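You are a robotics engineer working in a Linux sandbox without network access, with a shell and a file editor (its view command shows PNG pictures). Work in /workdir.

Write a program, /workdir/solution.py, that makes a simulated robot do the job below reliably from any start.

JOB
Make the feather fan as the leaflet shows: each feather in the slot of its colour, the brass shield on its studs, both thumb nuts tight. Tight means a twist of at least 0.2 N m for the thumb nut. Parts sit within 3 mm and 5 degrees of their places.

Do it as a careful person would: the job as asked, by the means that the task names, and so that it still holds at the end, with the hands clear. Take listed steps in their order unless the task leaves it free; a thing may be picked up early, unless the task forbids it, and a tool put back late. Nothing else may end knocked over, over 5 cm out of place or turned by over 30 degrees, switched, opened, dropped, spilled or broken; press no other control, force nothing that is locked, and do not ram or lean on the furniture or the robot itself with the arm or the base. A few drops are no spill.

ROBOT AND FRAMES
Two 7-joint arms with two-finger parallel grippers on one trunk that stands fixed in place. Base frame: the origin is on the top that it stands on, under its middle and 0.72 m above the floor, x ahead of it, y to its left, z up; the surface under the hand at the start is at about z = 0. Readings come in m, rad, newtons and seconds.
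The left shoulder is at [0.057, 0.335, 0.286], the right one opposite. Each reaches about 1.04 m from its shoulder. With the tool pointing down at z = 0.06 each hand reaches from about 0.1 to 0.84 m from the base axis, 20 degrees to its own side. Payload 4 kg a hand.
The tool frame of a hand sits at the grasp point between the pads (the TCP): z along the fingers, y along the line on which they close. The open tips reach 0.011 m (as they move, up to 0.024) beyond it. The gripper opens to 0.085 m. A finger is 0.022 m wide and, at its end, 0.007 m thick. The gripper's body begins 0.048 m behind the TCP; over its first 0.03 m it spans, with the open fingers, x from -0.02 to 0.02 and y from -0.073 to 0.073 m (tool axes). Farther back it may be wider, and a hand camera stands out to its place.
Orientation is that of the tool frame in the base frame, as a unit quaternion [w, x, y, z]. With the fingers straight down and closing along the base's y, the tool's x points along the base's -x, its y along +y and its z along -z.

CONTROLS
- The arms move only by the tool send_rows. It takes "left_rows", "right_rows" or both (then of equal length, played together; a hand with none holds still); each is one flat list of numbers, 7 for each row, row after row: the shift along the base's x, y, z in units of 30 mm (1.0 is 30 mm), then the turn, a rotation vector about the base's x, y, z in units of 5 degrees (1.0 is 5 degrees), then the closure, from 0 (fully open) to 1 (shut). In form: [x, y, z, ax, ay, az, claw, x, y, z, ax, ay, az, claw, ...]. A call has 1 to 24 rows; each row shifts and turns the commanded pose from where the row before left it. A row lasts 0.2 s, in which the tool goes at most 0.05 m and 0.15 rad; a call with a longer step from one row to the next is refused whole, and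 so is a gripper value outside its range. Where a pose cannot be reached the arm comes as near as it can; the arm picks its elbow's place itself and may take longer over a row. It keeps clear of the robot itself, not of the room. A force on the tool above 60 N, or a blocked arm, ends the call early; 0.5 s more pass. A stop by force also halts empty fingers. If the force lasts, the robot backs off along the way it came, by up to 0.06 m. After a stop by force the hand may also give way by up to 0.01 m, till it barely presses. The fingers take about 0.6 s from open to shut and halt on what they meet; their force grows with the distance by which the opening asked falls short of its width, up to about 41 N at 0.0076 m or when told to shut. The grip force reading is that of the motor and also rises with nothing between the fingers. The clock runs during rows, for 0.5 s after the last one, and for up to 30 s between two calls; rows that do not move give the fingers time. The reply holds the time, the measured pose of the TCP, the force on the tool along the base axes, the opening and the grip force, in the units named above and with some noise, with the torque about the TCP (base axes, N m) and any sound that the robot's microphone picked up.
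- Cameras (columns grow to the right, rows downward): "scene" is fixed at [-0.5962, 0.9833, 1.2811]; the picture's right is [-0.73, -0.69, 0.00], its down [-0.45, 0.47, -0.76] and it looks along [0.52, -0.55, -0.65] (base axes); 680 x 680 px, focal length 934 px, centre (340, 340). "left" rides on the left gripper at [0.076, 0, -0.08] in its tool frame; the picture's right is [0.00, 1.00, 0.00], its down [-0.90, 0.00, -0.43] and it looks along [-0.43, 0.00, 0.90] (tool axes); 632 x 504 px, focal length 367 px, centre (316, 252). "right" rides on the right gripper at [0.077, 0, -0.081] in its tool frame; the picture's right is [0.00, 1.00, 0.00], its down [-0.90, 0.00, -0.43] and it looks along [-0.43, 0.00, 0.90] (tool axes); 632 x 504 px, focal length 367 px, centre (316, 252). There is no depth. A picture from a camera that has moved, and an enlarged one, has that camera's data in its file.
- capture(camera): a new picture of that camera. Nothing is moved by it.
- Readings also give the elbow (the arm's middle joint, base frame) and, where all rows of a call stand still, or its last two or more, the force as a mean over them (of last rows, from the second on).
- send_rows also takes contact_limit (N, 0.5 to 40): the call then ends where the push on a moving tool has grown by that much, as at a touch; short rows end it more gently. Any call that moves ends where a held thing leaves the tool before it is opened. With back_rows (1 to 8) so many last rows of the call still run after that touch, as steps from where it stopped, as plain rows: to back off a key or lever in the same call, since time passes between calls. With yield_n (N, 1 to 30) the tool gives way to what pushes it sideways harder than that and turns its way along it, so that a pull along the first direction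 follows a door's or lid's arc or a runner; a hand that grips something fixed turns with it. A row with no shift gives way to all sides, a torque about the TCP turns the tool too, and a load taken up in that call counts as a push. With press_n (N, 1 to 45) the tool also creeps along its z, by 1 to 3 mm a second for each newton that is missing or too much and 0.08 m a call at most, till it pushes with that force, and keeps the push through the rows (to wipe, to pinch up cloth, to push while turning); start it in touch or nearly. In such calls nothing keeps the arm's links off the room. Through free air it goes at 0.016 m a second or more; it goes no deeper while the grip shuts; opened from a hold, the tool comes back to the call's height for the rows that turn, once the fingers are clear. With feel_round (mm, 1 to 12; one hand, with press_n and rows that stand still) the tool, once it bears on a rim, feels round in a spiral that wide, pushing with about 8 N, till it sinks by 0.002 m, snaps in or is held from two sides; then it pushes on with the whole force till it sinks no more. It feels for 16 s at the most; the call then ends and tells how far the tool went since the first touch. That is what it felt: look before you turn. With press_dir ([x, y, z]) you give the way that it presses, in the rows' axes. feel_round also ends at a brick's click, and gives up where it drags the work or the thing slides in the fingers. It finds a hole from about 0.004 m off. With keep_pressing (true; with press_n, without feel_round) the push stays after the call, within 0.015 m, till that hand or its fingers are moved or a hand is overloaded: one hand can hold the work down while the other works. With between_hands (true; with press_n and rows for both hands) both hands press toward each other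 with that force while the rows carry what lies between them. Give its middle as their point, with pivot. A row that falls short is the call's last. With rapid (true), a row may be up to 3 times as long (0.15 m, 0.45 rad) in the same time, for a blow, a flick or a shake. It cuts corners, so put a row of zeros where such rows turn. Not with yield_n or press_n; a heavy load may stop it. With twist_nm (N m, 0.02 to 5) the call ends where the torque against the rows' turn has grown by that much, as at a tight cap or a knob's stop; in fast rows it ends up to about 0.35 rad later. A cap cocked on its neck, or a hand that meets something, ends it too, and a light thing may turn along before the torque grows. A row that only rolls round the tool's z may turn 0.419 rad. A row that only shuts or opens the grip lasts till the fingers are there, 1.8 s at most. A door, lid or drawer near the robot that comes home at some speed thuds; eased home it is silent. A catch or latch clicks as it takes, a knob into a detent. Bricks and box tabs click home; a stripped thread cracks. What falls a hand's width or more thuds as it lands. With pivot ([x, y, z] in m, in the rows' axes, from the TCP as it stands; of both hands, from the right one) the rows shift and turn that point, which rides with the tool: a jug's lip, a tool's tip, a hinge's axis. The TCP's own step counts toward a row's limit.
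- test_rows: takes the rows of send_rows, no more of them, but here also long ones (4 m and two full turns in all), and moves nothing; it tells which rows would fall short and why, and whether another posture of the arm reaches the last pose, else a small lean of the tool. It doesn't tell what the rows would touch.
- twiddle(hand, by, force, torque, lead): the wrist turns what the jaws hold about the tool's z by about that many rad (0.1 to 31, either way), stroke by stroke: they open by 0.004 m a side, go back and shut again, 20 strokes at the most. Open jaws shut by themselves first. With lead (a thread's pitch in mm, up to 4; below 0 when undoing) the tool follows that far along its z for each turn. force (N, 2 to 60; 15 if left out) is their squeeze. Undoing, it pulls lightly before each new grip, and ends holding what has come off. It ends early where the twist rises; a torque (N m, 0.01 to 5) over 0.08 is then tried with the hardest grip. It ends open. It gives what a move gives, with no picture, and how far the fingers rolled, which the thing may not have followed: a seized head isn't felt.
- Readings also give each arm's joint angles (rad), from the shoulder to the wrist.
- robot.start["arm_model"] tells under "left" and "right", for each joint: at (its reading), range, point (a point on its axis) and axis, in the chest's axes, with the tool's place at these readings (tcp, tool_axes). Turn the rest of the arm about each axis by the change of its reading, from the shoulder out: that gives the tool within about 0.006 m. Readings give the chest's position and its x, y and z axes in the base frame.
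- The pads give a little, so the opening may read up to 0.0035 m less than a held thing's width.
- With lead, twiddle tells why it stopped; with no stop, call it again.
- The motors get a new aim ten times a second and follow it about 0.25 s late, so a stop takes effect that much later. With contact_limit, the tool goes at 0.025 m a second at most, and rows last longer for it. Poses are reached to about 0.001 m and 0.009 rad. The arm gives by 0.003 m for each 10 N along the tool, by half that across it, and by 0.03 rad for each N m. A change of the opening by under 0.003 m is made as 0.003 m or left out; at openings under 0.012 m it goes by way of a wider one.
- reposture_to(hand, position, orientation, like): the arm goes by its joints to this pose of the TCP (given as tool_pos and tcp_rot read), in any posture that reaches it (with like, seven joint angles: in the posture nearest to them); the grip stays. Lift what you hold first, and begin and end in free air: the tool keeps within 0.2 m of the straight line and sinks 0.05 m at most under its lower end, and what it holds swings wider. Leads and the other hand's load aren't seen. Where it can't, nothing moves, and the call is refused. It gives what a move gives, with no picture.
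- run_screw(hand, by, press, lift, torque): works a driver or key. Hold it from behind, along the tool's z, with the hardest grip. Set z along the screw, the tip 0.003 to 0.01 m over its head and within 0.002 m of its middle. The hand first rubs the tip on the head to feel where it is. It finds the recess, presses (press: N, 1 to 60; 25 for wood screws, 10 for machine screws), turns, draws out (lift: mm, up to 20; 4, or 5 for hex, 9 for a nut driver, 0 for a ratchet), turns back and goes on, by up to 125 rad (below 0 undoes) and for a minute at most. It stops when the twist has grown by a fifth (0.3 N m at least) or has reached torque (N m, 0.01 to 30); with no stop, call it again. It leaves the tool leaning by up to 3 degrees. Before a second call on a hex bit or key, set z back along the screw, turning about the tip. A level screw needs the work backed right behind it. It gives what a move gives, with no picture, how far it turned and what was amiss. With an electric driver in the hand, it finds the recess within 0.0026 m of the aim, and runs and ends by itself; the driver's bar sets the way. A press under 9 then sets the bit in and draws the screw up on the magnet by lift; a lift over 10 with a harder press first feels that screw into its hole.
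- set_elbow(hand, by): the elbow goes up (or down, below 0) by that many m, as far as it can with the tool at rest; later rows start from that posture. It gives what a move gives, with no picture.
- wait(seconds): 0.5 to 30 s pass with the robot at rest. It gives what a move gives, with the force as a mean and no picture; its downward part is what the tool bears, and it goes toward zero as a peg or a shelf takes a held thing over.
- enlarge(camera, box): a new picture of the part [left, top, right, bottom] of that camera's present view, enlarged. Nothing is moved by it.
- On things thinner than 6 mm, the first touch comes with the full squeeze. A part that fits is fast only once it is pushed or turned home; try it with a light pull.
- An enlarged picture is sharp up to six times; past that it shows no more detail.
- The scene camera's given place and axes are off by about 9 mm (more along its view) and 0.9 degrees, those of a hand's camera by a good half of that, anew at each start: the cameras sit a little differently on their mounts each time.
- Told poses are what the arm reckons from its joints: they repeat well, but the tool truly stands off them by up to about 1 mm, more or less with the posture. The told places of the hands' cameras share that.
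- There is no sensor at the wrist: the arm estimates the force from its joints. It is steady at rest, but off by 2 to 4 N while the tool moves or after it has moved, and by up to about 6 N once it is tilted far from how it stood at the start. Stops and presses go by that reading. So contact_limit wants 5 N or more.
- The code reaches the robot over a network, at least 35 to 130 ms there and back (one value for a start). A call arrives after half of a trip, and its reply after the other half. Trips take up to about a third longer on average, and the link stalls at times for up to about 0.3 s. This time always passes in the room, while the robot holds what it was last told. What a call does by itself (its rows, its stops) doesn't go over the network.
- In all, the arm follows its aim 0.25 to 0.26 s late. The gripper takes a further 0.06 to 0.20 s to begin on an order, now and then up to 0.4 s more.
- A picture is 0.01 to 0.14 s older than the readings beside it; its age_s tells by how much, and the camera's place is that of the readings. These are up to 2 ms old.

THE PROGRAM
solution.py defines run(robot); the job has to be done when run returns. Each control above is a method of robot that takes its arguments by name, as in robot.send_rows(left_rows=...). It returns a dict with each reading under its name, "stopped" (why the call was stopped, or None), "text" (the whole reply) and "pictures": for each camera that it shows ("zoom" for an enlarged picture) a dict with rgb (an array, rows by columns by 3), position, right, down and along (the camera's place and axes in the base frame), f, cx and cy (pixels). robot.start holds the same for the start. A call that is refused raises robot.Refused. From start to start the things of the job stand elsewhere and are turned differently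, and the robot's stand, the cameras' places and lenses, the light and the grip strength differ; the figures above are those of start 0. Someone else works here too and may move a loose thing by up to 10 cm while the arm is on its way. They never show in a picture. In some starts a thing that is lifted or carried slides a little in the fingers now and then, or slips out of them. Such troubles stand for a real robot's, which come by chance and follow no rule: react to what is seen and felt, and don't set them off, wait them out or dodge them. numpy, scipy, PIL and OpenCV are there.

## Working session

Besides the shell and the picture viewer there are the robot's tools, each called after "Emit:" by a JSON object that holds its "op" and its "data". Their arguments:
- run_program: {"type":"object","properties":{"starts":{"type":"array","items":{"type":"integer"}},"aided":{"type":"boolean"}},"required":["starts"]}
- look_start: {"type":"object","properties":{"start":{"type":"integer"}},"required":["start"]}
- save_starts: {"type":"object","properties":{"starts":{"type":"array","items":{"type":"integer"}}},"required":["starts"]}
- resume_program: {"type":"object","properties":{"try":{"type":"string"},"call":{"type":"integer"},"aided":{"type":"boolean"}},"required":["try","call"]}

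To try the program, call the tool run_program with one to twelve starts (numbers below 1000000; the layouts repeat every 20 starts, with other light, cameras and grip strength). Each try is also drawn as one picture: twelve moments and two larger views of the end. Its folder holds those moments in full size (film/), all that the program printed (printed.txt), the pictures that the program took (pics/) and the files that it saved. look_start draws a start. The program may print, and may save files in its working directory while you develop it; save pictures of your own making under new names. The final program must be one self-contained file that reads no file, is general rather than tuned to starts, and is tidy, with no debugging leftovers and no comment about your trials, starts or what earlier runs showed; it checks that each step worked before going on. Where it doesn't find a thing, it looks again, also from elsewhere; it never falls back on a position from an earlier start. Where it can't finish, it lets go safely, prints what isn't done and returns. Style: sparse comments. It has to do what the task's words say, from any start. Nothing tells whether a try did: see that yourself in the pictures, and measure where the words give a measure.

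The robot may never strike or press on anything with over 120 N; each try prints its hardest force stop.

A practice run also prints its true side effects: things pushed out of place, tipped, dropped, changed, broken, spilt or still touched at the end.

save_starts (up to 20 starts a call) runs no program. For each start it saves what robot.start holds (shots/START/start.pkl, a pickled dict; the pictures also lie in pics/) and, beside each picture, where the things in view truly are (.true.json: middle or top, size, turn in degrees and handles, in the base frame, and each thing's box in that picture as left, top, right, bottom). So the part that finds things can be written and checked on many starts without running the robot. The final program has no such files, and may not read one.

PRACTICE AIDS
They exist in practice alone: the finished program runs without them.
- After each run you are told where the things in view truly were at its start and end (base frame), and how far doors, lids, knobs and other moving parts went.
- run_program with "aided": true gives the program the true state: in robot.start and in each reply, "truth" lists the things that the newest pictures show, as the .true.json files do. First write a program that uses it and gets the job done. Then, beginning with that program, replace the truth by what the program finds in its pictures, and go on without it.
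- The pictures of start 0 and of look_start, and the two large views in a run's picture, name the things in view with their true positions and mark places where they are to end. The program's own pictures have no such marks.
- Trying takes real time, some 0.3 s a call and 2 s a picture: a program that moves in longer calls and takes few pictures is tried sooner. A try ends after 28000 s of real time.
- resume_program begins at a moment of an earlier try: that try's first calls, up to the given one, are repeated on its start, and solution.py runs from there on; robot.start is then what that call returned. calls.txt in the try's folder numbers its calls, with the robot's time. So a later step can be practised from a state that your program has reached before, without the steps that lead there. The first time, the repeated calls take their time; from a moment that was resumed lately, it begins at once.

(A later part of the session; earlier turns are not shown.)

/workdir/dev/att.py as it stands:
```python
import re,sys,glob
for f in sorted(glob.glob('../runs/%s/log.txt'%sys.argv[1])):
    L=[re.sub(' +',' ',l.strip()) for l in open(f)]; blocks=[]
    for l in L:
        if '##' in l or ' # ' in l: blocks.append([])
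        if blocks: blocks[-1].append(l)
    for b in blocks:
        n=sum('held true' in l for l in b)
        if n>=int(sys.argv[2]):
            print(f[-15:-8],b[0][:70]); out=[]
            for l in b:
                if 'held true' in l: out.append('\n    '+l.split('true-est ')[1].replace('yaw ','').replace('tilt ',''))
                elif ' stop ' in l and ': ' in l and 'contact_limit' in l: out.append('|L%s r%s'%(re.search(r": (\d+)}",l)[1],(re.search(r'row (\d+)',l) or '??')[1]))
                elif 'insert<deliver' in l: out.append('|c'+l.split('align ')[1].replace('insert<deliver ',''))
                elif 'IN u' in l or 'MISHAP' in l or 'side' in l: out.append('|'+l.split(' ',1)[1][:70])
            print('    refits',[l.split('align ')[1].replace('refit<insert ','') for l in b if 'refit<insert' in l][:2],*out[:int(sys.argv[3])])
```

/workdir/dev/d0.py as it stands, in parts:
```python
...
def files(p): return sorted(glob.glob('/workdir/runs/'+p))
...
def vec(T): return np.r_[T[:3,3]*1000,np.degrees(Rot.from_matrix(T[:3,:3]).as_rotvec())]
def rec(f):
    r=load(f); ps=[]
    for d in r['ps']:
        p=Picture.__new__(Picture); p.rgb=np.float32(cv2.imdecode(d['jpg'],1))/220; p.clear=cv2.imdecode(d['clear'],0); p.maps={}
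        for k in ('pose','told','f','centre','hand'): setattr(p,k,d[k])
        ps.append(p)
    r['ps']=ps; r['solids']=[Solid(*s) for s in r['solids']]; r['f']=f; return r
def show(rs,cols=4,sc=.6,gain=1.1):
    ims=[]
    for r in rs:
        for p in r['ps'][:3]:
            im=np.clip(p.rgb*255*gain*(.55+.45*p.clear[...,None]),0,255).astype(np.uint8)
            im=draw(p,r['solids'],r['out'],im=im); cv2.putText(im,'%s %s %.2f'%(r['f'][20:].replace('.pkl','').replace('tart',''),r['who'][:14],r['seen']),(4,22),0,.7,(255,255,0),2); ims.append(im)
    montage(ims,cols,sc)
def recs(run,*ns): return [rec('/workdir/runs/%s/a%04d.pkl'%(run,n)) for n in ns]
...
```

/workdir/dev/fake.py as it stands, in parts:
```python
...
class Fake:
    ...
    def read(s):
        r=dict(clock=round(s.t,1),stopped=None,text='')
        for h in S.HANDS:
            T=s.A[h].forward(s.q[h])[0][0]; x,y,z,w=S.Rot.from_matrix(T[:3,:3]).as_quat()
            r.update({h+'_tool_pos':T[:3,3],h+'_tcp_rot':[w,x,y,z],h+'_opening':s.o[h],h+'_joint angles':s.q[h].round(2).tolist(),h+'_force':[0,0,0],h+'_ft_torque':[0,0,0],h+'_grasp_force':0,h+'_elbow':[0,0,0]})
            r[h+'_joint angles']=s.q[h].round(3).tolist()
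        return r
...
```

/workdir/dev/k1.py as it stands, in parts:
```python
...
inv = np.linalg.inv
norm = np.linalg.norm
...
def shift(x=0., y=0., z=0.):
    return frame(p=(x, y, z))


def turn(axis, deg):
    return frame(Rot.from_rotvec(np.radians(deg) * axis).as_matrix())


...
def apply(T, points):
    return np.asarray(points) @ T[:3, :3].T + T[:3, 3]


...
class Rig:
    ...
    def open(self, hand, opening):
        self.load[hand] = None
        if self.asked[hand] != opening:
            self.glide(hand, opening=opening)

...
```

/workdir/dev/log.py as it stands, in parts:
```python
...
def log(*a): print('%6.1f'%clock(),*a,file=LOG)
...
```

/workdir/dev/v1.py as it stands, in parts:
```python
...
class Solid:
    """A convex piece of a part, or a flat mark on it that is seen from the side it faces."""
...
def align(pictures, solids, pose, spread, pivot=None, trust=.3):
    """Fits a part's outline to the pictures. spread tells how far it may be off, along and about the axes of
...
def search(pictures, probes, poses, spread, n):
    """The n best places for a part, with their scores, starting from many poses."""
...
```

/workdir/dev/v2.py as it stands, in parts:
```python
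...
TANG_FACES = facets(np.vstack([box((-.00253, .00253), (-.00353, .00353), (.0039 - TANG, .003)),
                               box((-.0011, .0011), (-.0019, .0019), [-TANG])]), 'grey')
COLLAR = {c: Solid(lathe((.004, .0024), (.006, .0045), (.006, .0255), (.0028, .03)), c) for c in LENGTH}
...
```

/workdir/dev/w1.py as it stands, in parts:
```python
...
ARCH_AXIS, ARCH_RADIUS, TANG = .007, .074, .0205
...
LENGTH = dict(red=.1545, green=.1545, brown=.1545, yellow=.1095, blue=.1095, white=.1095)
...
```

View /workdir/pics/m.png

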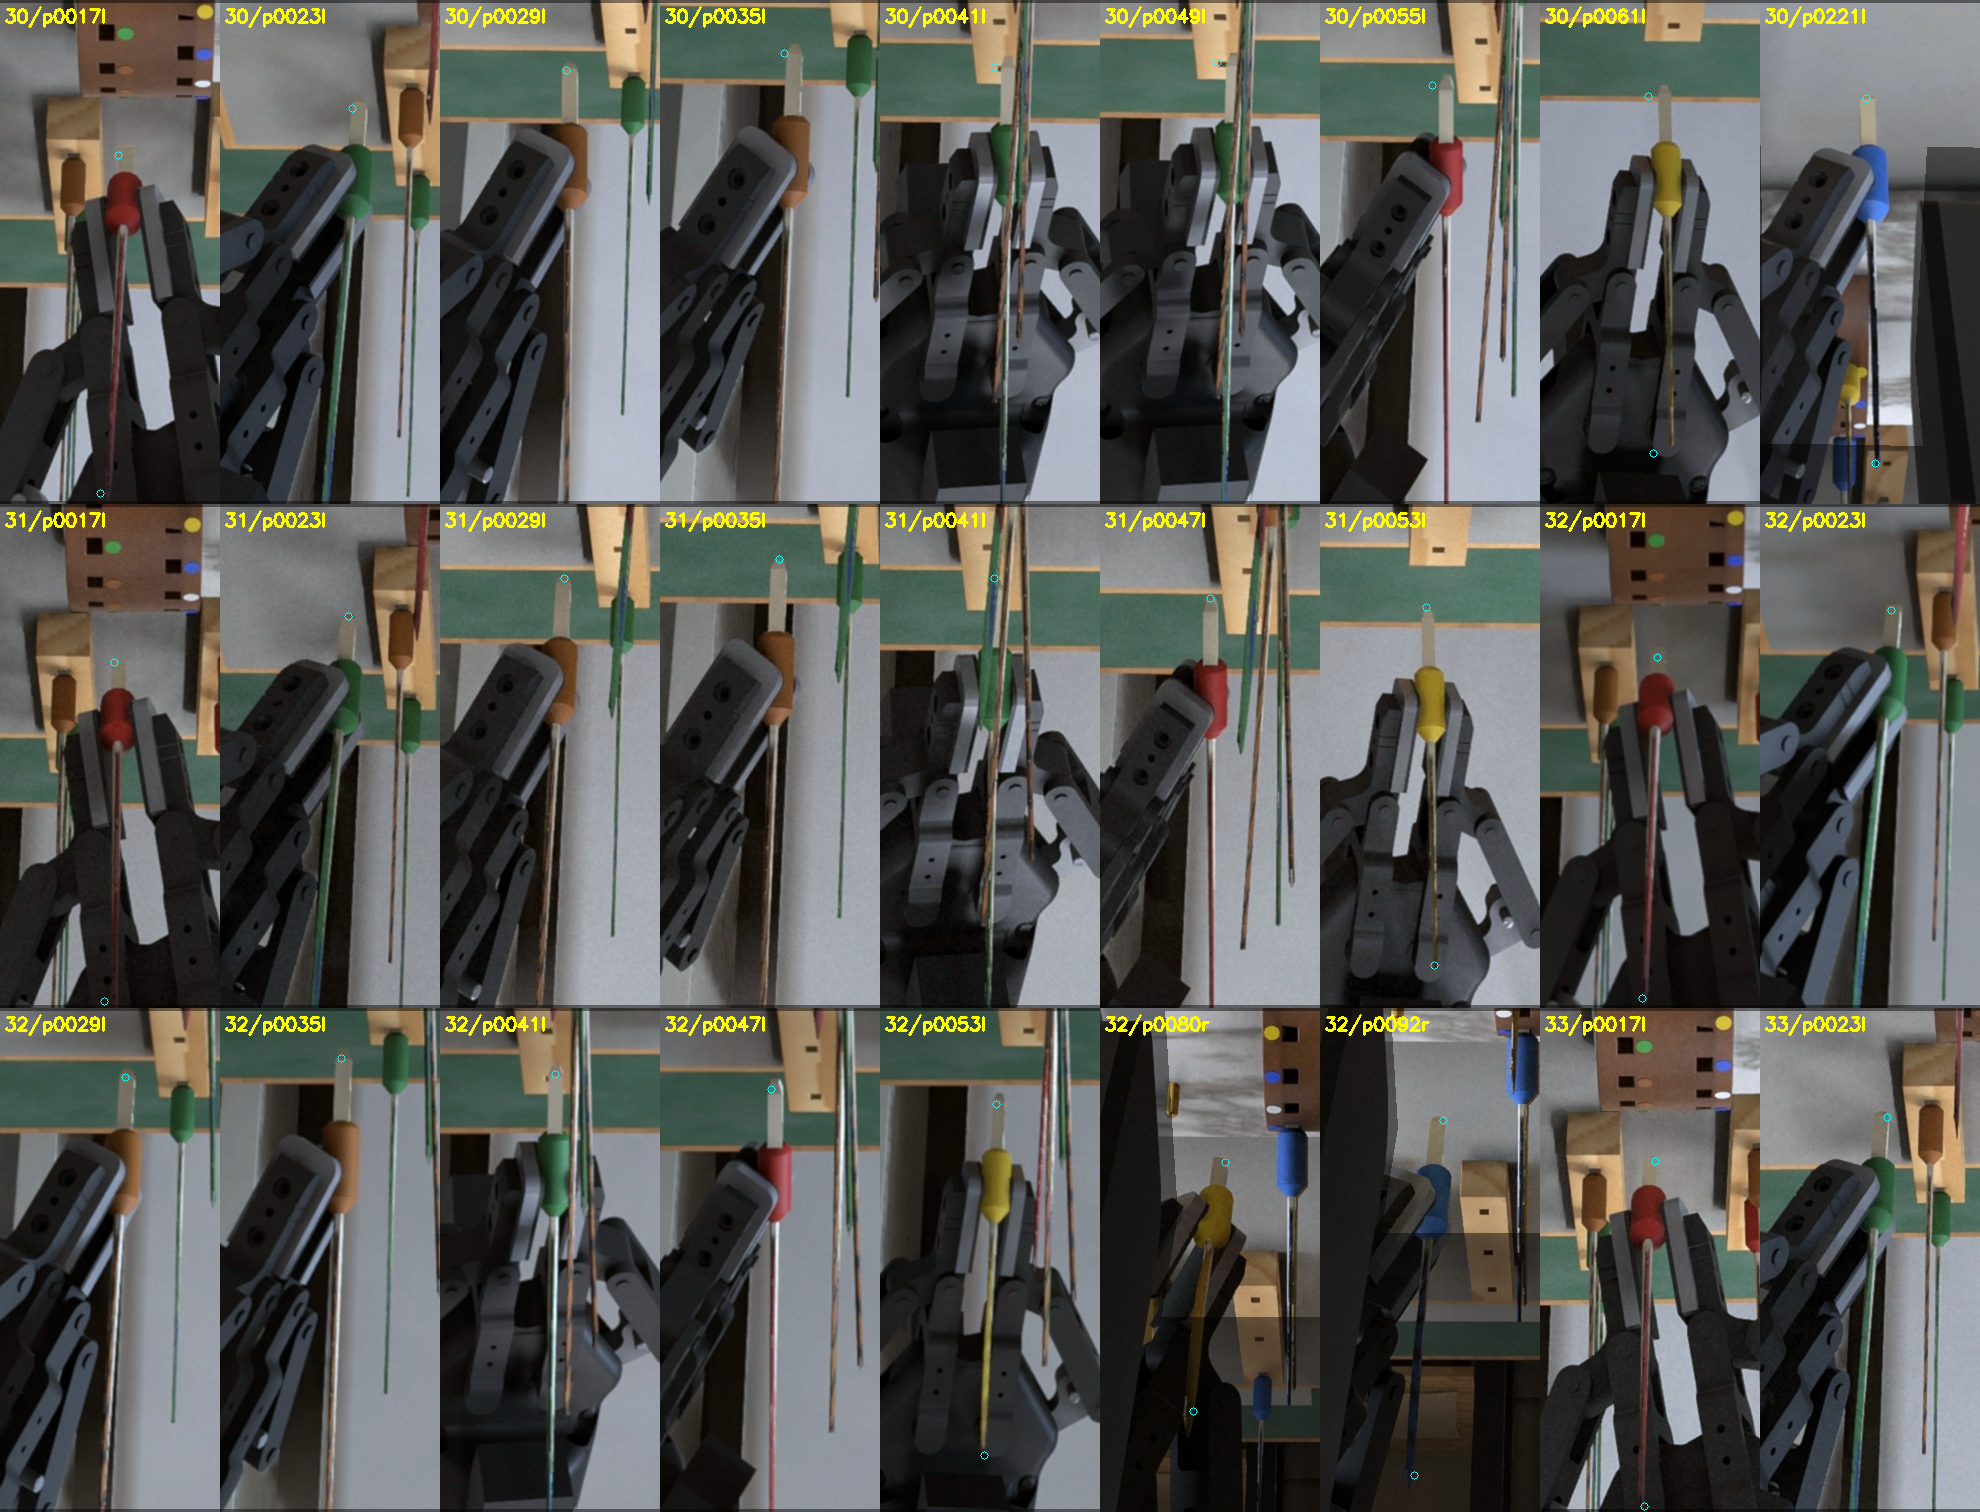

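```bash
cd /workdir/dev; python att.py '019_*' 3 24 | cut -c1-200;  python att.py '020_*' 2 12 | grep -v "^$" | cut -c1-200 | awk '/^start/{p=($0!~/379.0, -267.0\] right|711.4|372.7/)} p'
```

```text
start21 244.4 ## brown [297.0, 262.0] -> 8 left (-165, 35) call 107 real 420
    refits ['35 0.49 [-0.1 1.1 -1.8 0.9 1. -0.2]', '36 0.42 [ 0. -0. -0.3 0.3 -0.4 -0. ]'] 
    [-1.4 0.1 -2.1] -91.0 8 o 0.0115 |L6 r4 |c38 0.35 [ 1.4 -0.1 0.7 -0.1 2.7 -0.1] 
    [ 2.2 1.3 -1.1] -90.0 9 o 0.0115 |L6 r6 |c41 0.38 [ 0.3 -0.2 0.7 0. 0.8 -0. ] 
    [ 1.8 1. -1.4] -90.0 9 o 0.0115 |L6 r7 |c44 0.39 [ 0.5 -0.2 0.7 0. 0.5 -0. ] 
    [ 2.9 1.3 -0.5] -90.0 9 o 0.0115 |L6 r7 |c47 0.38 [ 0.6 -0.4 0.7 0. 1. 0.1] 
    [ 3.7 1.3 -0.4] -90.0 10 o 0.0115 |IN u=-0.7
start24 297.2 ## yellow [377.0, -266.0] -> [300.0, 264.0] left (-105, 42) call
    refits ['83 0.26 [-0.3 0.2 -1.4 -0.4 1.7 0. ]', '84 0.26 [-0.3 0.2 -1.4 -0.4 1.7 0. ]'] 
    [-0.2 0.3 -0.6] -90.0 1 o 0.0115 |L6 r5 |c95 0.27 [0.6 0.4 0.4 0.2 0.6 0.2] 
    [ 0.1 0.2 -1. ] -91.0 1 o 0.0115 |L6 r5 |c98 0.26 [ 1.3 0. 0.4 -0. 1.7 0.3] 
    [ 0.1 3.2 -0.9] -91.0 2 o 0.0115 |L7 r6 |IN u=-0.2
start24 478.5 ## yellow [299.0, -297.0] -> -32 left (-15, 25) call 249 real 85
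    refits ['118 0.09 [-0.8 -0. -0.7 -0.1 -1. 0. ]', '119 0.09 [-0.8 -0. -0.7 -0.1 -1. 0. ]'] 
    [ 9.2 -2.9 -0.9] -73.0 41 o 0.0115 |L6 r9 |c130 0.22 [-1.1 0.3 -0.1 0. -1.6 0. ] 
    [13.9 -3.6 -3.5] -74.0 42 o 0.0115 |L6 r8 |c133 0.24 [-0.3 -0.4 -0. 0.3 0.6 -0. ] 
    [13. -2.2 -3.8] -74.0 41 o 0.0115 |L6 r7 |c136 0.28 [-0.5 0.5 0.2 0.8 0.8 -0.1] 
    [12.8 -1.4 -3.4] -73.0 39 o 0.0115 |L6 r7 |c139 0.26 [ 0.1 0.4 0.3 0.5 1.5 -0.1] 
    [11.7 -0.5 -3.2] -73.0 37 o 0.0115 |L6 r5 |c142 0.28 [ 0.7 -0.3 0.4 0.3 2.1 -0.2] 
    [ 7.7 0.2 -3.2] -73.0 34 o 0.0115 |L6 r6 |c145 0.28 [ 0.2 0.2 0.2 -0.2 3.2 -0. ] 
    [ 4.2 -0.4 -1.3] -72.0 32 o 0.0115 |L6 r7 |c148 0.29 [ 0.4 0.2 0.3 0.1 2. -0.1] 
    [ 2.1 -0.3 -0.4] -72.0 32 o 0.0115 |L6 r8 |c151 0.30 [-0.6 0.5 0.3 0.2 0.5 -0.2]
start24 628.9 # pick_up call 347 real 1139
    refits ['158 0.24 [-0.9 0.4 -0.6 -0.2 0.4 0.1]', '159 0.24 [-0.9 0.4 -0.6 -0.2 0.4 0.1]'] 
    [ 0.4 0.5 -1.5] 97.0 1 o 0.012 |L6 r5 |c170 0.19 [-1.2 0. -0.2 0. 0.2 -0. ] 
    [ 0.1 -0. -1.6] 96.0 3 o 0.012 |L6 r5 |c173 0.18 [ 1.5 -0.1 0.6 -0.1 2. 0.2] 
    [ 3.1 1.2 -1.6] 96.0 6 o 0.012 |L6 r6 |c176 0.17 [ 0.5 -0.3 0.3 0. 1.5 0. ] 
    [ 5.5 1.3 -1. ] 96.0 8 o 0.012 |L6 r6 |c179 0.20 [-1. -0.4 0.1 0.1 2.1 -0. ] 
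    [ 6.9 1.4 -0.3] 96.0 11 o 0.012 |L6 r7 |c182 0.19 [ 0.1 -0.4 -0.1 -0.1 -0.6 0.2] 
    [ 6.9 1.1 -1.5] 96.0 11 o 0.012 |L6 r7 |c185 0.19 [ 1.2 -0.1 -0. -0.1 -1.7 -0. ] 
    [ 6.3 1.9 -0.7] 95.0 11 o 0.012 |L6 r6 |c188 0.18 [ 0.6 0.4 0.1 -0.1 -0.3 0. ] 
    [ 6.7 1.6 -1.2] 96.0 12 o 0.012 |L6 r8 |c191 0.19 [-0.2 -0.3 -0.1 0.1 -0.1 -0. ]
start24 814.3 # pick_up call 447 real 1519
    refits ['198 0.25 [-0.7 0.9 -0.4 -0.2 0.5 0.1]', '199 0.25 [-0.7 0.9 -0.4 -0.2 0.5 0.1]'] 
    [ 0.1 0.5 -0.9] 97.0 0 o 0.012 |L6 r6 |c210 0.17 [-0.6 0.1 0.5 0.1 1.8 0.2] 
    [ 1.7 1.2 -0.9] 96.0 4 o 0.012 |L6 r6 |c213 0.20 [-0.3 -0.2 0.4 0.1 -0.4 0. ] 
    [ 0.9 0.9 -1.3] 96.0 6 o 0.012 |L6 r5 |c216 0.19 [-0. -0.1 0.5 0.1 1.7 -0. ] 
    [ 2.1 0.8 -1. ] 96.0 8 o 0.012 |L6 r7 |c219 0.19 [ 0.2 0.1 0.3 0. -0.1 0. ] 
    [ 2.9 0.7 -0.8] 96.0 8 o 0.012 |L6 r7 |c222 0.18 [-0.2 -0. 0.2 -0.1 0.2 -0. ] 
    [ 2.9 1.3 -1.3] 96.0 9 o 0.012 |L6 r5 |c225 0.19 [ 0.5 0.2 0.2 -0.1 -0.6 0.1] 
    [ 3.1 0.9 -1.2] 96.0 8 o 0.012 |L6 r7 |c228 0.19 [-0.7 -0. 0.3 -0.1 0.8 0. ] 
    [ 3.3 1.2 -1.1] 96.0 9 o 0.012 |L6 r6 |c231 0.19 [ 0.5 -0.1 0.2 0.1 0.5 -0. ]
start30 378.7 ## yellow [377.0, -262.0] -> [300.0, 264.0] left (-105, 42) call
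    refits ['62 0.35 [-0.4 -0.3 0. 0.3 0.3 0.4]', '63 0.38 [-0.2 -0.2 -0.6 0.3 -0.1 0.3]'] 
    [ 0.1 1.5 -0.2] -89.0 1 o 0.0118 |L6 r9 |c65 0.23 [ 0.1 -0.4 0.1 -0.2 0.8 -0.2] 
    [-0.2 3.3 -0. ] -89.0 2 o 0.0118 |L7 r6 |IN u=1.1
start31 563.5 ## white [379.0, -267.0] -> 0 left (15, 25) call 359 real 846
    refits ['109 0.40 [ 0.6 1.3 1.4 -0.3 1.4 0.1]', '110 0.46 [-0.4 0.5 0.1 -0.2 0.3 0.1]'] 
    [ 4. 0.9 -1.9] -90.0 2 o 0.0117 |L6 r5 |c112 0.46 [ 3. 0. 0.4 0. 1.7 -0.2] 
    [-0.9 0.2 -0.6] -90.0 0 o 0.0117 |L7 r6 |IN u=-1.5
start32 347.1 ## yellow [380.0, 294.0] -> -32 right (-15, 25) call 190 real 54
    refits ['60 0.54 [-0.5 -0.2 -2.3 -0.6 1. 0.7]', '61 0.56 [ 0.6 -0.2 -1.1 -0. -0.4 0.6]'] 
    [ 2.1 -0.6 -2.8] -93.0 32 o 0.0116 |L6 r5 |c63 0.54 [ 2.1 0.1 0.3 0.2 2. -0.5] 
    [-0.2 -0.3 -1.9] -92.0 32 o 0.0116 |L7 r7 |IN u=-0.3
start32 597.7 ## white [377.0, -328.0] -> 0 left (-15, 30) call 345 real 875
    refits ['99 0.61 [ 0.2 1. -1. 0.7 -0.3 0. ]', '100 0.62 [ 0.6 0.2 -0.7 0.3 -0.3 0.1]'] 
    [ 2.7 -1.2 -2. ] -90.0 0 o 0.0116 |L6 r5 |c102 0.56 [ 0.7 0.3 1.1 0.1 1.1 -0.1] 
    [ 3.1 -0.9 -1.8] -89.0 0 o 0.0116 |L7 r6 |IN u=-0.3
start33 160.4 ## green [379.0, 359.0] -> -24 left (-165, 30) call 62 real 224
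    refits ['24 0.43 [-0.4 -0.1 -1. 0.3 1.4 0.2]', '25 0.35 [-0.1 0.3 0.2 0.2 0.4 0.1]'] 
    [ 1.9 -0.6 -1.1] -91.0 24 o 0.0117 |L6 r6 |c27 0.31 [ 1.1 0.1 0.3 -0.1 1.6 -0.4] 
    [ 4.9 1.2 -1.1] -91.0 23 o 0.0117 |IN u=-1.3
start33 202.3 ## brown [376.0, 295.0] -> -8 left (-165, 30) call 93 real 298
    refits ['33 0.45 [-0.3 -0.5 -1. 0.3 0.7 0.2]', '34 0.38 [-0.2 0.3 -0. 0.1 0.2 0.1]'] 
    [ 0.1 -0.8 -1.6] -91.0 8 o 0.0117 |L6 r6 |c36 0.35 [ 1.5 0.2 0.1 -0.3 2. -0.1] 
    [ 4.9 1.3 -0.6] -90.0 7 o 0.0117 |IN u=-1.6
start33 232.7 ## brown [298.0, 263.0] -> 8 left (-165, 35) call 120 real 348
    refits ['42 0.45 [-0.6 0.4 -1.7 0.2 1.2 0.2]', '43 0.40 [ 0.4 0.3 -0.1 0.2 -0.7 -0. ]'] 
    [-0.7 -0.3 -1.4] -91.0 8 o 0.0117 |L6 r5 |c45 0.37 [ 1.1 -0.2 0.3 -0.1 2.2 -0.2] 
    [ 2.2 -0.1 -1. ] -90.0 9 o 0.0117 |IN u=-1.2
```

```bash
cd /workdir/dev; cat > c20.py <<'E'
exec(open('d0.py').read())
import re
def firsts():
    out=[]
    for f in files('019_*/log.txt')+files('020_*/log.txt'):
        d=os.path.dirname(f); head=None; used=set()
        for l in open(f):
            if '##' in l:
                head=l; m=re.search(r'## (\w+) (\[[^\]]*\]|\S+) -> (\[[^\]]*\]|\S+) (\w+) \((\S+), (\d+)\)',l)
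                key=lambda s:tuple(np.round(np.array(eval(s))/15.5+.3).tolist()) if '[' in s else s
                fresh='[' in m[2] and not any(norm(np.array(eval(m[2]))-u)<10 for u in used)
                if '[' in m[3]: used.add(tuple(eval(m[3])))
            elif ' # ' in l: head=None
            a=re.search(r'align (\d+) refit<insert',l)
            if a and head:
                out.append((d+'/a%04d.pkl'%int(a[1]),m[1],m[4],int(m[5]),int(m[6]),fresh)); head=None
    return out
if __name__=='__main__':
    F=firsts(); print(len(F),sum(f[-1] for f in F))
    rs=[rec(f[0]) for f in F]
    def trial(look,spread,tag,sel=lambda f:f[-1]):
        R=[]
        for f,r in zip(F,rs):
            if not sel(f): continue
            T,seen=align(r['ps'],look(f[1]),r['pose'],spread,r['pivot']); P=r['pose']@shift(z=-TANG)
            v=vec(inv(P)@T@shift(z=-TANG)); h=np.radians(f[3]); u=np.array([np.cos(h),np.sin(h),0]); w=np.cross(Z,u)
            R.append([v[:3]@u,v[2],v[3:]@w,seen,f[4]])
        R=np.array(R); q=np.percentile(R,[16,50,84],axis=0)
        print(tag,'tip fwd %.1f/%.1f/%.1f  up %.1f/%.1f/%.1f  tilt %.1f/%.1f/%.1f seen %.2f/%.2f/%.2f'%tuple(q[:,:4].T.ravel()),'by tilt',[(t,np.median(R[R[:,4]==t,2]).round(1).item()) for t in np.unique(R[:,4]).tolist()],flush=True)
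        return R
    base=lambda c:TANG_FACES+2*[COLLAR[c]]
    trial(base,(1.5,.8,1.5,.5,3,.5),'now')
    trial(base,(3,.8,3,.5,8,.5),'wide')
    for dz in (-.0005,.0005):
        look=lambda c:TANG_FACES+2*[Solid(COLLAR[c].points+dz*Z,c)]
        trial(look,(3,.8,3,.5,8,.5),'dz %.1f'%(dz*1000))
E
time python c20.py
```

```text
123 95
now tip fwd -1.2/-0.5/0.2  up 0.1/0.7/1.2  tilt -0.0/0.5/1.4 seen 0.32/0.41/0.48 by tilt [(22.0, 1.5), (25.0, -0.0), (30.0, 0.3), (35.0, 0.5), (42.0, 0.8)]
wide tip fwd -1.8/-0.8/0.3  up -0.0/0.7/1.4  tilt -0.3/0.5/2.1 seen 0.32/0.41/0.49 by tilt [(22.0, 1.2), (25.0, 4.4), (30.0, 0.3), (35.0, 0.2), (42.0, 0.8)]
dz -0.5 tip fwd -3.0/-1.5/-0.4  up 0.5/1.3/1.8  tilt 1.6/2.6/3.9 seen 0.32/0.40/0.48 by tilt [(22.0, 3.1), (25.0, 6.2), (30.0, 2.2), (35.0, 2.7), (42.0, 3.4)]
dz 0.5 tip fwd -0.9/0.1/1.3  up -0.5/0.3/1.1  tilt -2.0/-1.2/0.3 seen 0.32/0.41/0.49 by tilt [(22.0, -0.3), (25.0, 2.8), (30.0, -1.4), (35.0, -1.8), (42.0, -1.0)]
real	0m18.282s
user	0m17.663s
sys	0m0.428s
```

```bash
cd /workdir/dev; cat > c21.py <<'E'
__name__='x'
exec(open('c20.py').read())
F=firsts(); rs=[rec(f[0]) for f in F]
def err(f,r,T):
    c=apply(T,[0,0,(LENGTH[f[1]]-TANG)/2]); ts=[t for t in r['truth'] if t['name']==f[1]+' feather']
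    t=min(ts,key=lambda t:norm(t['centre']-c)); h=np.radians(f[3]); u=np.array([np.cos(h),np.sin(h),0])
    d=r['pose'][:3,:3].T@(t['centre']-c)*1000; return np.array([d@u,d[2]])
look=lambda c:TANG_FACES+2*[Solid(COLLAR[c].points+.00015*Z,c)]
def m_now(f,r): return align(r['ps'],look(f[1]),r['pose'],(1.5,.8,1.5,.5,3,.5),r['pivot'])
def m_multi(f,r):
    P=r['pivot']; fits=[align(r['ps'],look(f[1]),P@turn(Y,a)@inv(P)@r['pose']@shift(z=-s),(1.5,.8,1.5,.5,3,.5),P) for a,s in ((0,0),(6,.002),(-6,.002),(12,.003),(-12,.003),(0,.006))]
    k=np.argmax([x[1]-.03*(i>0) for i,x in enumerate(fits)]); return fits[k]+(k,[round(float(x[1]),2) for x in fits])
rows=[]
for f,r in zip(F,rs):
    a=m_now(f,r); b=m_multi(f,r)
    rows.append((f[0][-17:-4],f[2][0],f[3],f[4],err(f,r,r['pose']),err(f,r,a[0]),err(f,r,b[0]),b[2],b[3]))
for x in sorted(rows,key=lambda x:-abs(x[4][0]))[:22]+[x for x in rows if x[7] and abs(x[4][0])<3]: print(*[v.round(1) if isinstance(v,np.ndarray) else v for v in x])
for k in (4,5,6): print(np.percentile([x[k] for x in rows],[5,16,50,84,95],axis=0).T.round(1).tolist())
E
time python c21.py
```

```text
start24/a0118 l -15 25 [ 9.2 -9. ] [ 9.1 -9.4] [ 9.8 -3.1] 5 [0.13, 0.19, 0.21, 0.18, 0.17, 0.21]
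start25/a0017 l -75 42 [ 7.6 -6.6] [ 6.  -7.2] [ 0.8 -0.4] 1 [0.32, 0.57, 0.39, 0.57, 0.39, 0.56]
start30/a0050 l -105 42 [-4.8 -0.6] [-4.3 -0.6] [-4.3 -0.6] 0 [0.34, 0.33, 0.33, 0.27, 0.28, 0.23]
start30/a0042 l -105 42 [-4.8  0.2] [-5.2  0.8] [-5.2  0.8] 0 [0.35, 0.34, 0.29, 0.3, 0.23, 0.22]
start31/a0109 l 15 25 [ 4.7 -3.8] [ 4.2 -2. ] [ 4.2 -2. ] 0 [0.39, 0.39, 0.4, 0.19, 0.4, 0.39]
start32/a0042 l -105 42 [-3.   0.4] [-4.1  0.6] [-4.1  0.6] 0 [0.24, 0.24, 0.18, 0.19, 0.19, 0.18]
start23/a0088 r 45 35 [ 2.6 -3.2] [ 2.8 -1. ] [ 2.8 -1. ] 0 [0.38, 0.38, 0.32, 0.28, 0.33, 0.39]
start25/a0046 l -105 42 [-2.5 -0.5] [-3.5 -0.3] [-3.5 -0.3] 0 [0.39, 0.38, 0.33, 0.37, 0.29, 0.28]
start31/a0118 l -105 42 [-2.4 -0.1] [-2.6 -0.5] [-2.6 -0.5] 0 [0.39, 0.37, 0.35, 0.32, 0.31, 0.24]
start22/a0051 l -105 42 [-2.   0.6] [-1.9 -0.3] [-1.9 -0.3] 0 [0.43, 0.4, 0.43, 0.25, 0.32, 0.26]
start30/a0234 l -105 42 [-1.9 -0.3] [-1.8 -0.1] [-1.8 -0.1] 0 [0.24, 0.21, 0.24, 0.22, 0.25, 0.18]
start31/a0042 l -105 42 [-1.8 -0.2] [-2. -0.] [-2. -0.] 0 [0.32, 0.32, 0.3, 0.24, 0.27, 0.21]
start30/a0083 r 15 30 [ 1.8 -0.8] [ 1.4 -2.4] [ 1.4 -2.4] 0 [0.44, 0.43, 0.31, 0.26, 0.29, 0.21]
start32/a0060 r -15 25 [ 1.7 -0.6] [ 2.1 -2.7] [ 2.1 -2.7] 0 [0.52, 0.48, 0.33, 0.24, 0.29, 0.22]
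start30/a0228 l -15 30 [ 1.7 -0.5] [ 1.3 -0.6] [ 1.3 -0.6] 0 [0.47, 0.46, 0.46, 0.25, 0.39, 0.23]
start30/a0062 l -105 42 [-1.7 -0.1] [-2.1 -0.1] [-2.1 -0.1] 0 [0.37, 0.24, 0.37, 0.27, 0.28, 0.2]
start32/a0099 l -15 30 [ 1.6 -0. ] [ 2.8 -0.7] [ 2.8 -0.7] 0 [0.61, 0.42, 0.61, 0.31, 0.4, 0.29]
start21/a0098 l -45 35 [ 1.6 -1.7] [ 1.3 -2. ] [ 1.3 -2. ] 0 [0.56, 0.56, 0.56, 0.47, 0.37, 0.33]
start23/a0112 l -45 35 [-1.6 -0.7] [-1.3 -0.8] [-1.3 -0.8] 0 [0.35, 0.26, 0.35, 0.26, 0.22, 0.19]
start23/a0036 l -165 30 [-1.5 -0.9] [-0.6 -0.4] [-0.6 -0.4] 0 [0.48, 0.48, 0.48, 0.35, 0.38, 0.25]
start25/a0094 r 15 25 [ 1.5 -0.5] [ 0.9 -1.3] [ 0.9 -1.3] 0 [0.55, 0.54, 0.39, 0.42, 0.32, 0.27]
start23/a0069 l -165 30 [-1.5  0. ] [-0.9 -0.3] [-0.9 -0.3] 0 [0.41, 0.39, 0.41, 0.22, 0.29, 0.21]
start21/a0124 l -105 42 [ 0.8 -4.6] [ 0.8 -1.4] [-2.6 -0.6] 5 [0.54, 0.58, 0.53, 0.56, 0.45, 0.59]
[[-1.9, -1.1, -0.0, 1.0, 1.7], [-1.7, -0.8, -0.2, 0.3, 0.5]]
[[-2.3, -1.2, 0.0, 1.2, 2.2], [-2.0, -1.5, -0.8, -0.1, 0.3]]
[[-2.6, -1.3, 0.0, 1.2, 2.1], [-1.9, -1.5, -0.8, -0.1, 0.3]]
real	0m39.954s
user	0m39.278s
sys	0m0.357s
```

```bash
cd /workdir/dev; cat > c17.py <<'E'
exec(open('d0.py').read())
show(recs('019_start24',118,130,142)+recs('020_start31',109,112)+recs('019_start23',88),3,.9,1.6)
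E
python c17.py
```

```text
(no output)
```

View /workdir/pics/m.png

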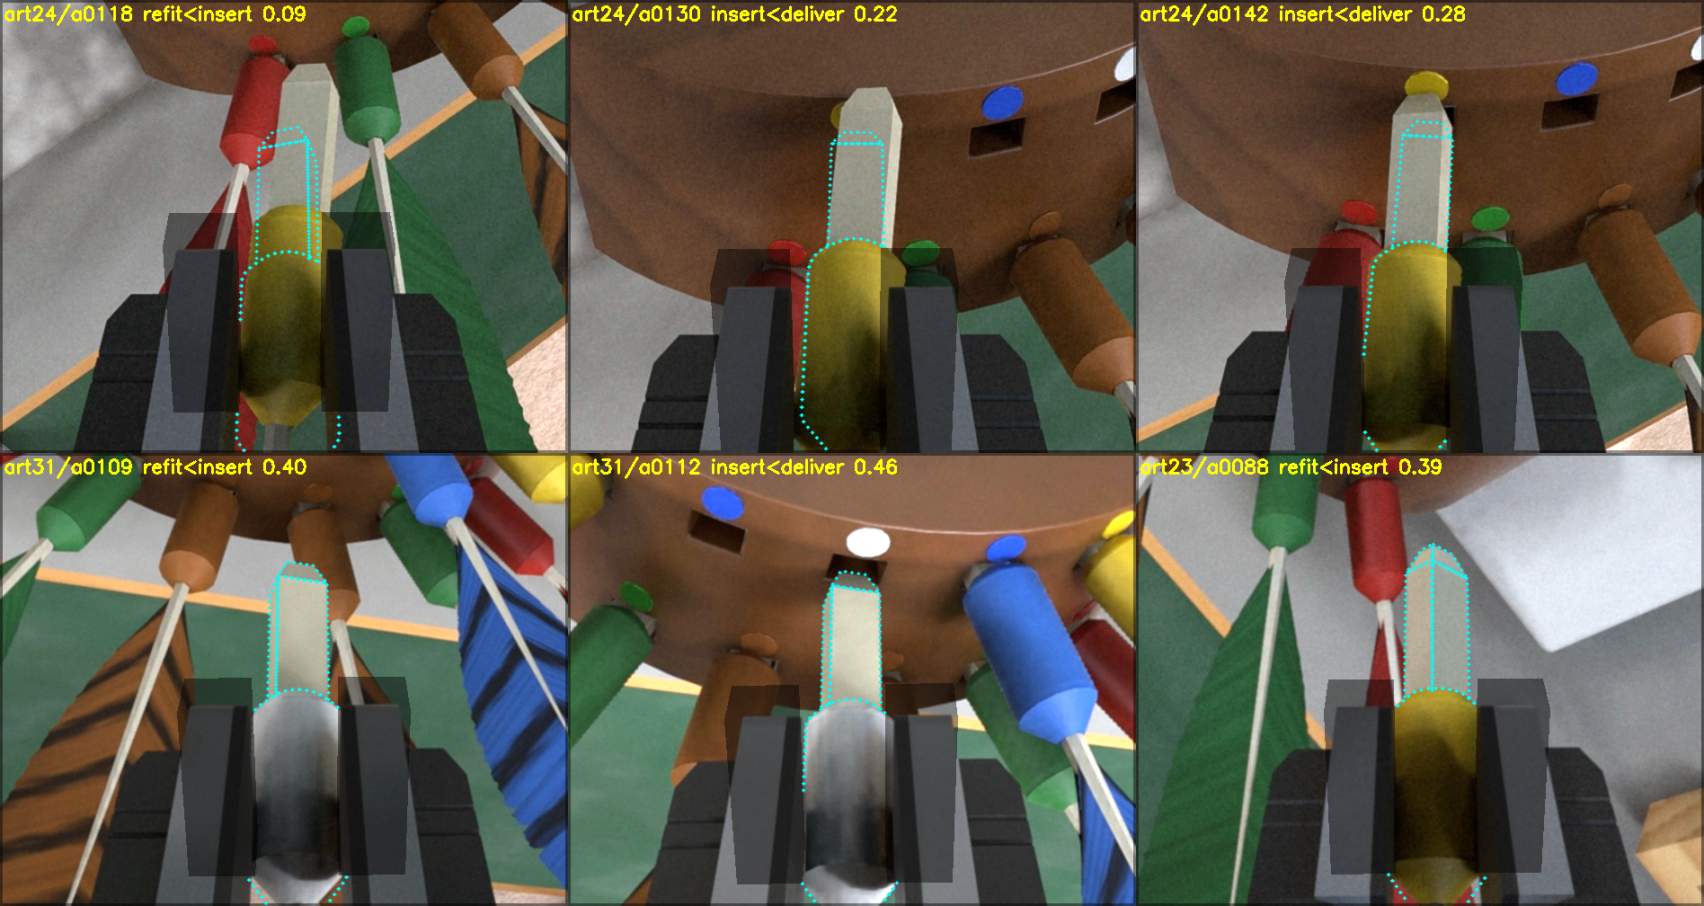

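```bash
cd /workdir/dev; cat > c22.py <<'E'
src=open('c21.py').read(); exec(src[:src.index('def m_multi')])
def m_multi(f,r):
    P=r['pivot']; L=look(f[1]); fit=lambda T,s:align(r['ps'],L,T,s,P)
    a=fit(r['pose'],(1.5,.8,1.5,.5,3,.5))
    fits=[fit(P@turn(Y,t)@inv(P)@r['pose']@shift(z=-s),(2,1,2,2,4,2)) for t,s in product((-7,0,7,14),(.002,.007))]
    b=max(fits,key=lambda x:x[1]); b=fit(b[0],(1.5,.8,1.5,1,3,1))
    return (b[0] if b[1]>a[1]+.06 else a[0]),b[1],b[1]>a[1]+.06,[round(float(x[1]),2) for x in [a]+fits+[b]]
rows=[];bad=[]
for f,r in zip(F,rs):
    a=m_now(f,r); b=m_multi(f,r)
    rows.append((f[0][-17:-4],f[2][0],f[3],f[4],err(f,r,r['pose']),err(f,r,a[0]),err(f,r,b[0]),b[2],b[3]))
    if b[2]: r['out']=b[0]; r['seen']=b[1]; bad.append(r)
for x in rows:
    if x[7]: print(*[v.round(1) if isinstance(v,np.ndarray) else v for v in x])
print(np.percentile([x[8][-1]-x[8][0] for x in rows],[5,50,84,95]))
show(bad[:6],3,.8,1.6)
E
time python c22.py
```

```text
start21/a0057 l -165 30 [-0.1  0.3] [-0.5 -0.7] [ 1.1 -1.3] True [0.33, 0.44, 0.21, 0.44, 0.21, 0.44, 0.23, 0.36, 0.23, 0.44]
start22/a0024 l -165 30 [-0.7 -0.6] [-1.3 -1.6] [-0.1 -2.3] True [0.38, 0.51, 0.29, 0.5, 0.23, 0.5, 0.22, 0.4, 0.23, 0.51]
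start23/a0017 l -105 42 [-0.9  0.6] [-1.2 -0.3] [-1.4 -0.3] True [0.55, 0.6, 0.35, 0.61, 0.39, 0.6, 0.39, 0.57, 0.3, 0.61]
start23/a0022 l -165 30 [-0.5 -0.5] [-0.1 -0.6] [ 0.8 -1. ] True [0.37, 0.43, 0.21, 0.43, 0.25, 0.43, 0.23, 0.35, 0.22, 0.44]
start23/a0069 l -165 30 [-1.5  0. ] [-0.9 -0.3] [-0.8 -0.3] True [0.41, 0.47, 0.26, 0.47, 0.24, 0.47, 0.24, 0.36, 0.25, 0.48]
start23/a0074 l -105 42 [-0.7 -0.4] [-1.5 -0.4] [-1.7 -0.6] True [0.32, 0.27, 0.26, 0.38, 0.12, 0.26, 0.22, 0.25, 0.21, 0.38]
start24/a0036 l -165 30 [0.8 0. ] [-0.9 -0.3] [-0.8 -0.5] True [0.31, 0.35, 0.23, 0.41, 0.22, 0.41, 0.2, 0.36, 0.23, 0.41]
start24/a0118 l -15 25 [ 9.2 -9. ] [ 9.1 -9.4] [-0.9 -0.4] True [0.13, 0.39, 0.38, 0.38, 0.4, 0.42, 0.41, 0.43, 0.43, 0.46]
start25/a0017 l -75 42 [ 7.6 -6.6] [ 6.  -7.2] [-0.4 -0.1] True [0.32, 0.42, 0.41, 0.57, 0.57, 0.57, 0.57, 0.57, 0.57, 0.57]
start25/a0036 l -165 30 [-0.  -3.2] [ 0.5 -1.2] [-0.4 -0.9] True [0.41, 0.47, 0.45, 0.47, 0.46, 0.47, 0.22, 0.36, 0.24, 0.47]
start30/a0222 l -165 30 [-0.5 -0.2] [-1.1 -0.3] [-4.7  1. ] True [0.35, 0.34, 0.22, 0.39, 0.22, 0.4, 0.21, 0.39, 0.2, 0.42]
start30/a0234 l -105 42 [-1.9 -0.3] [-1.8 -0.1] [-6.1 -0.7] True [0.24, 0.25, 0.2, 0.24, 0.19, 0.23, 0.22, 0.27, 0.22, 0.3]
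start31/a0024 l -165 30 [-0.6  0.1] [-0.3 -0. ] [-2.3  0.6] True [0.33, 0.4, 0.25, 0.41, 0.2, 0.4, 0.23, 0.36, 0.25, 0.42]
start31/a0030 l -165 30 [-1.1 -1. ] [-0.7 -0.8] [-0.3 -1. ] True [0.38, 0.44, 0.27, 0.44, 0.26, 0.44, 0.2, 0.36, 0.21, 0.45]
start32/a0018 l -75 42 [0.4 0.2] [-0.2 -0.1] [ 0.8 -0.3] True [0.52, 0.67, 0.39, 0.67, 0.4, 0.65, 0.41, 0.55, 0.41, 0.67]
start32/a0024 l -165 30 [ 0.1 -0.5] [ 0.9 -0.7] [ 1.  -0.8] True [0.3, 0.34, 0.19, 0.35, 0.16, 0.32, 0.19, 0.3, 0.2, 0.36]
start32/a0030 l -165 30 [ 0.1 -0.8] [-0.4 -1. ] [ 0.  -1.2] True [0.35, 0.31, 0.19, 0.4, 0.2, 0.41, 0.21, 0.3, 0.2, 0.42]
start32/a0048 l -165 30 [0.8 0.4] [ 0.6 -0.1] [ 0.8 -0.3] True [0.3, 0.32, 0.16, 0.42, 0.18, 0.4, 0.19, 0.35, 0.24, 0.43]
start32/a0054 l -105 42 [0.9 0.2] [ 0.9 -0.8] [ 1.7 -0.9] True [0.25, 0.34, 0.19, 0.33, 0.21, 0.33, 0.21, 0.3, 0.18, 0.34]
start32/a0060 r -15 25 [ 1.7 -0.6] [ 2.1 -2.7] [ 3.7 -3.4] True [0.52, 0.59, 0.28, 0.58, 0.26, 0.57, 0.24, 0.48, 0.23, 0.6]
start32/a0069 l -15 30 [ 1.1 -1. ] [ 1.9 -1.5] [ 3.2 -1.9] True [0.53, 0.62, 0.31, 0.62, 0.27, 0.61, 0.25, 0.47, 0.23, 0.62]
start32/a0075 l -105 42 [-0.2 -0.4] [ 0.9 -0.6] [ 1.  -0.6] True [0.26, 0.34, 0.19, 0.33, 0.22, 0.33, 0.23, 0.24, 0.19, 0.33]
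start32/a0087 l -75 42 [-0.7 -0.4] [-0.7 -1. ] [ 0.6 -1.3] True [0.39, 0.53, 0.34, 0.52, 0.34, 0.52, 0.34, 0.47, 0.34, 0.53]
start32/a0093 r 15 30 [0.1 1. ] [ 1.6 -1.5] [ 4.  -2.4] True [0.6, 0.64, 0.35, 0.63, 0.32, 0.53, 0.3, 0.54, 0.33, 0.66]
start33/a0081 r 15 25 [0.6 0. ] [ 0.6 -1.1] [ 1.1 -1.4] True [0.4, 0.52, 0.21, 0.51, 0.22, 0.52, 0.2, 0.38, 0.15, 0.52]
[0.    0.03  0.06  0.119]
real	0m55.132s
user	0m54.899s
sys	0m0.224s
```

```bash
cd /workdir/dev; cat > c23.py <<'E'
src=open('c21.py').read(); exec(src[:src.index('def m_multi')])
def stats(tag,fn):
    R=[]
    for f,r in zip(F,rs):
        T,s=fn(f,r); R.append(np.r_[err(f,r,T),s,vec(inv(r['pivot'])@T@inv(r['pose'])@r['pivot'])[3:]])
    R=np.array(R); print(tag,np.percentile(R,[5,16,50,84,95],axis=0).T.round(2).tolist(),flush=True); return R
for sp in ((1.5,.8,1.5,.5,3,.5),(1.5,1,1.5,1.5,3,1.5),(1,1,1,1.5,2,1.5),(.7,1,.7,1.5,1.5,1.5)):
    R=stats(sp,lambda f,r:align(r['ps'],look(f[1]),r['pose'],sp,r['pivot']))
    if sp[3]==1.5 and sp[0]==1.5:
        for st in ('21','23','30','32','33'):
            k=[i for i,f in enumerate(F) if 'start'+st in f[0] and f[2]=='left']; print(st,[(F[i][3],*R[i,[3,5]].round(1).tolist()) for i in k])
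E
time python c23.py
```

```text
(1.5, 0.8, 1.5, 0.5, 3, 0.5) [[-2.35, -1.25, 0.04, 1.22, 2.16], [-1.95, -1.5, -0.81, -0.11, 0.32], [0.3, 0.34, 0.43, 0.53, 0.6], [-0.56, -0.15, 0.22, 0.68, 0.84], [-0.84, -0.53, 0.1, 0.98, 2.23], [-0.5, -0.27, 0.1, 0.36, 0.51]]
(1.5, 1, 1.5, 1.5, 3, 1.5) [[-1.9, -1.21, 0.2, 1.17, 2.5], [-1.98, -1.54, -0.87, -0.19, 0.21], [0.33, 0.37, 0.45, 0.55, 0.61], [-0.77, -0.19, 0.68, 1.39, 1.8], [-0.76, -0.47, 0.15, 1.04, 2.1], [-0.81, -0.1, 0.59, 1.2, 1.77]]
21 [(-75, 0.7, 0.7), (-165, 1.4, 0.6), (-165, 0.9, 1.1), (-165, 1.4, 0.2), (-105, 0.3, 0.5), (-165, 1.7, 0.2), (-105, 1.0, 0.5), (-165, 0.1, 0.5), (-45, -0.1, -0.0), (15, 0.8, -0.5), (-105, -0.2, -0.1)]
23 [(-105, 0.9, 1.6), (-165, 1.0, 1.8), (-165, 1.3, 0.3), (-165, 1.4, 1.3), (-105, 0.9, 1.5), (-165, 1.6, 1.2), (-105, 0.8, 1.9), (-165, 0.9, 1.4), (-45, -0.4, 1.4)]
30 [(-75, 1.4, 1.1), (-165, 1.0, 1.3), (-165, 0.7, 0.4), (-165, 1.4, 1.2), (-105, 0.5, -0.1), (-105, -0.4, 0.0), (-165, 1.2, 1.2), (-105, 0.6, 0.9), (-165, 0.8, 1.0), (-45, 0.3, 1.0), (-165, 0.9, 2.1), (-15, -0.2, 0.5), (-105, 0.4, -0.0)]
32 [(-75, 1.2, 1.9), (-165, 1.2, 0.7), (-165, 1.7, 0.4), (-165, -0.0, 0.2), (-105, 0.9, 1.3), (-165, 2.2, 1.0), (-105, 1.8, 0.9), (-15, 1.9, 1.3), (-105, 1.4, 1.7), (-75, 1.5, 2.2), (-15, 1.2, 0.5)]
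33 [(-75, 0.6, 0.9), (-165, 1.2, 1.2), (-165, 0.6, 0.8), (-165, 0.8, 0.8), (-105, -0.1, 1.3), (-165, 1.2, 0.8), (-105, 0.5, 0.9), (-165, 0.7, 0.9), (-15, -0.7, 0.5), (15, 0.6, 0.7), (-105, 0.4, 0.6)]
(1, 1, 1, 1.5, 2, 1.5) [[-1.99, -1.25, -0.02, 0.91, 1.86], [-1.94, -1.49, -0.8, -0.13, 0.19], [0.32, 0.37, 0.45, 0.55, 0.6], [-0.78, -0.24, 0.68, 1.41, 1.84], [-0.62, -0.38, 0.2, 1.02, 1.78], [-0.83, -0.18, 0.58, 1.19, 1.7]]
(0.7, 1, 0.7, 1.5, 1.5, 1.5) [[-2.02, -1.36, -0.2, 0.8, 1.46], [-2.05, -1.45, -0.75, -0.12, 0.22], [0.32, 0.36, 0.45, 0.54, 0.59], [-0.78, -0.23, 0.68, 1.41, 1.87], [-0.61, -0.31, 0.21, 0.99, 1.61], [-0.81, -0.24, 0.61, 1.15, 1.7]]
real	0m21.171s
user	0m20.938s
sys	0m0.220s
```

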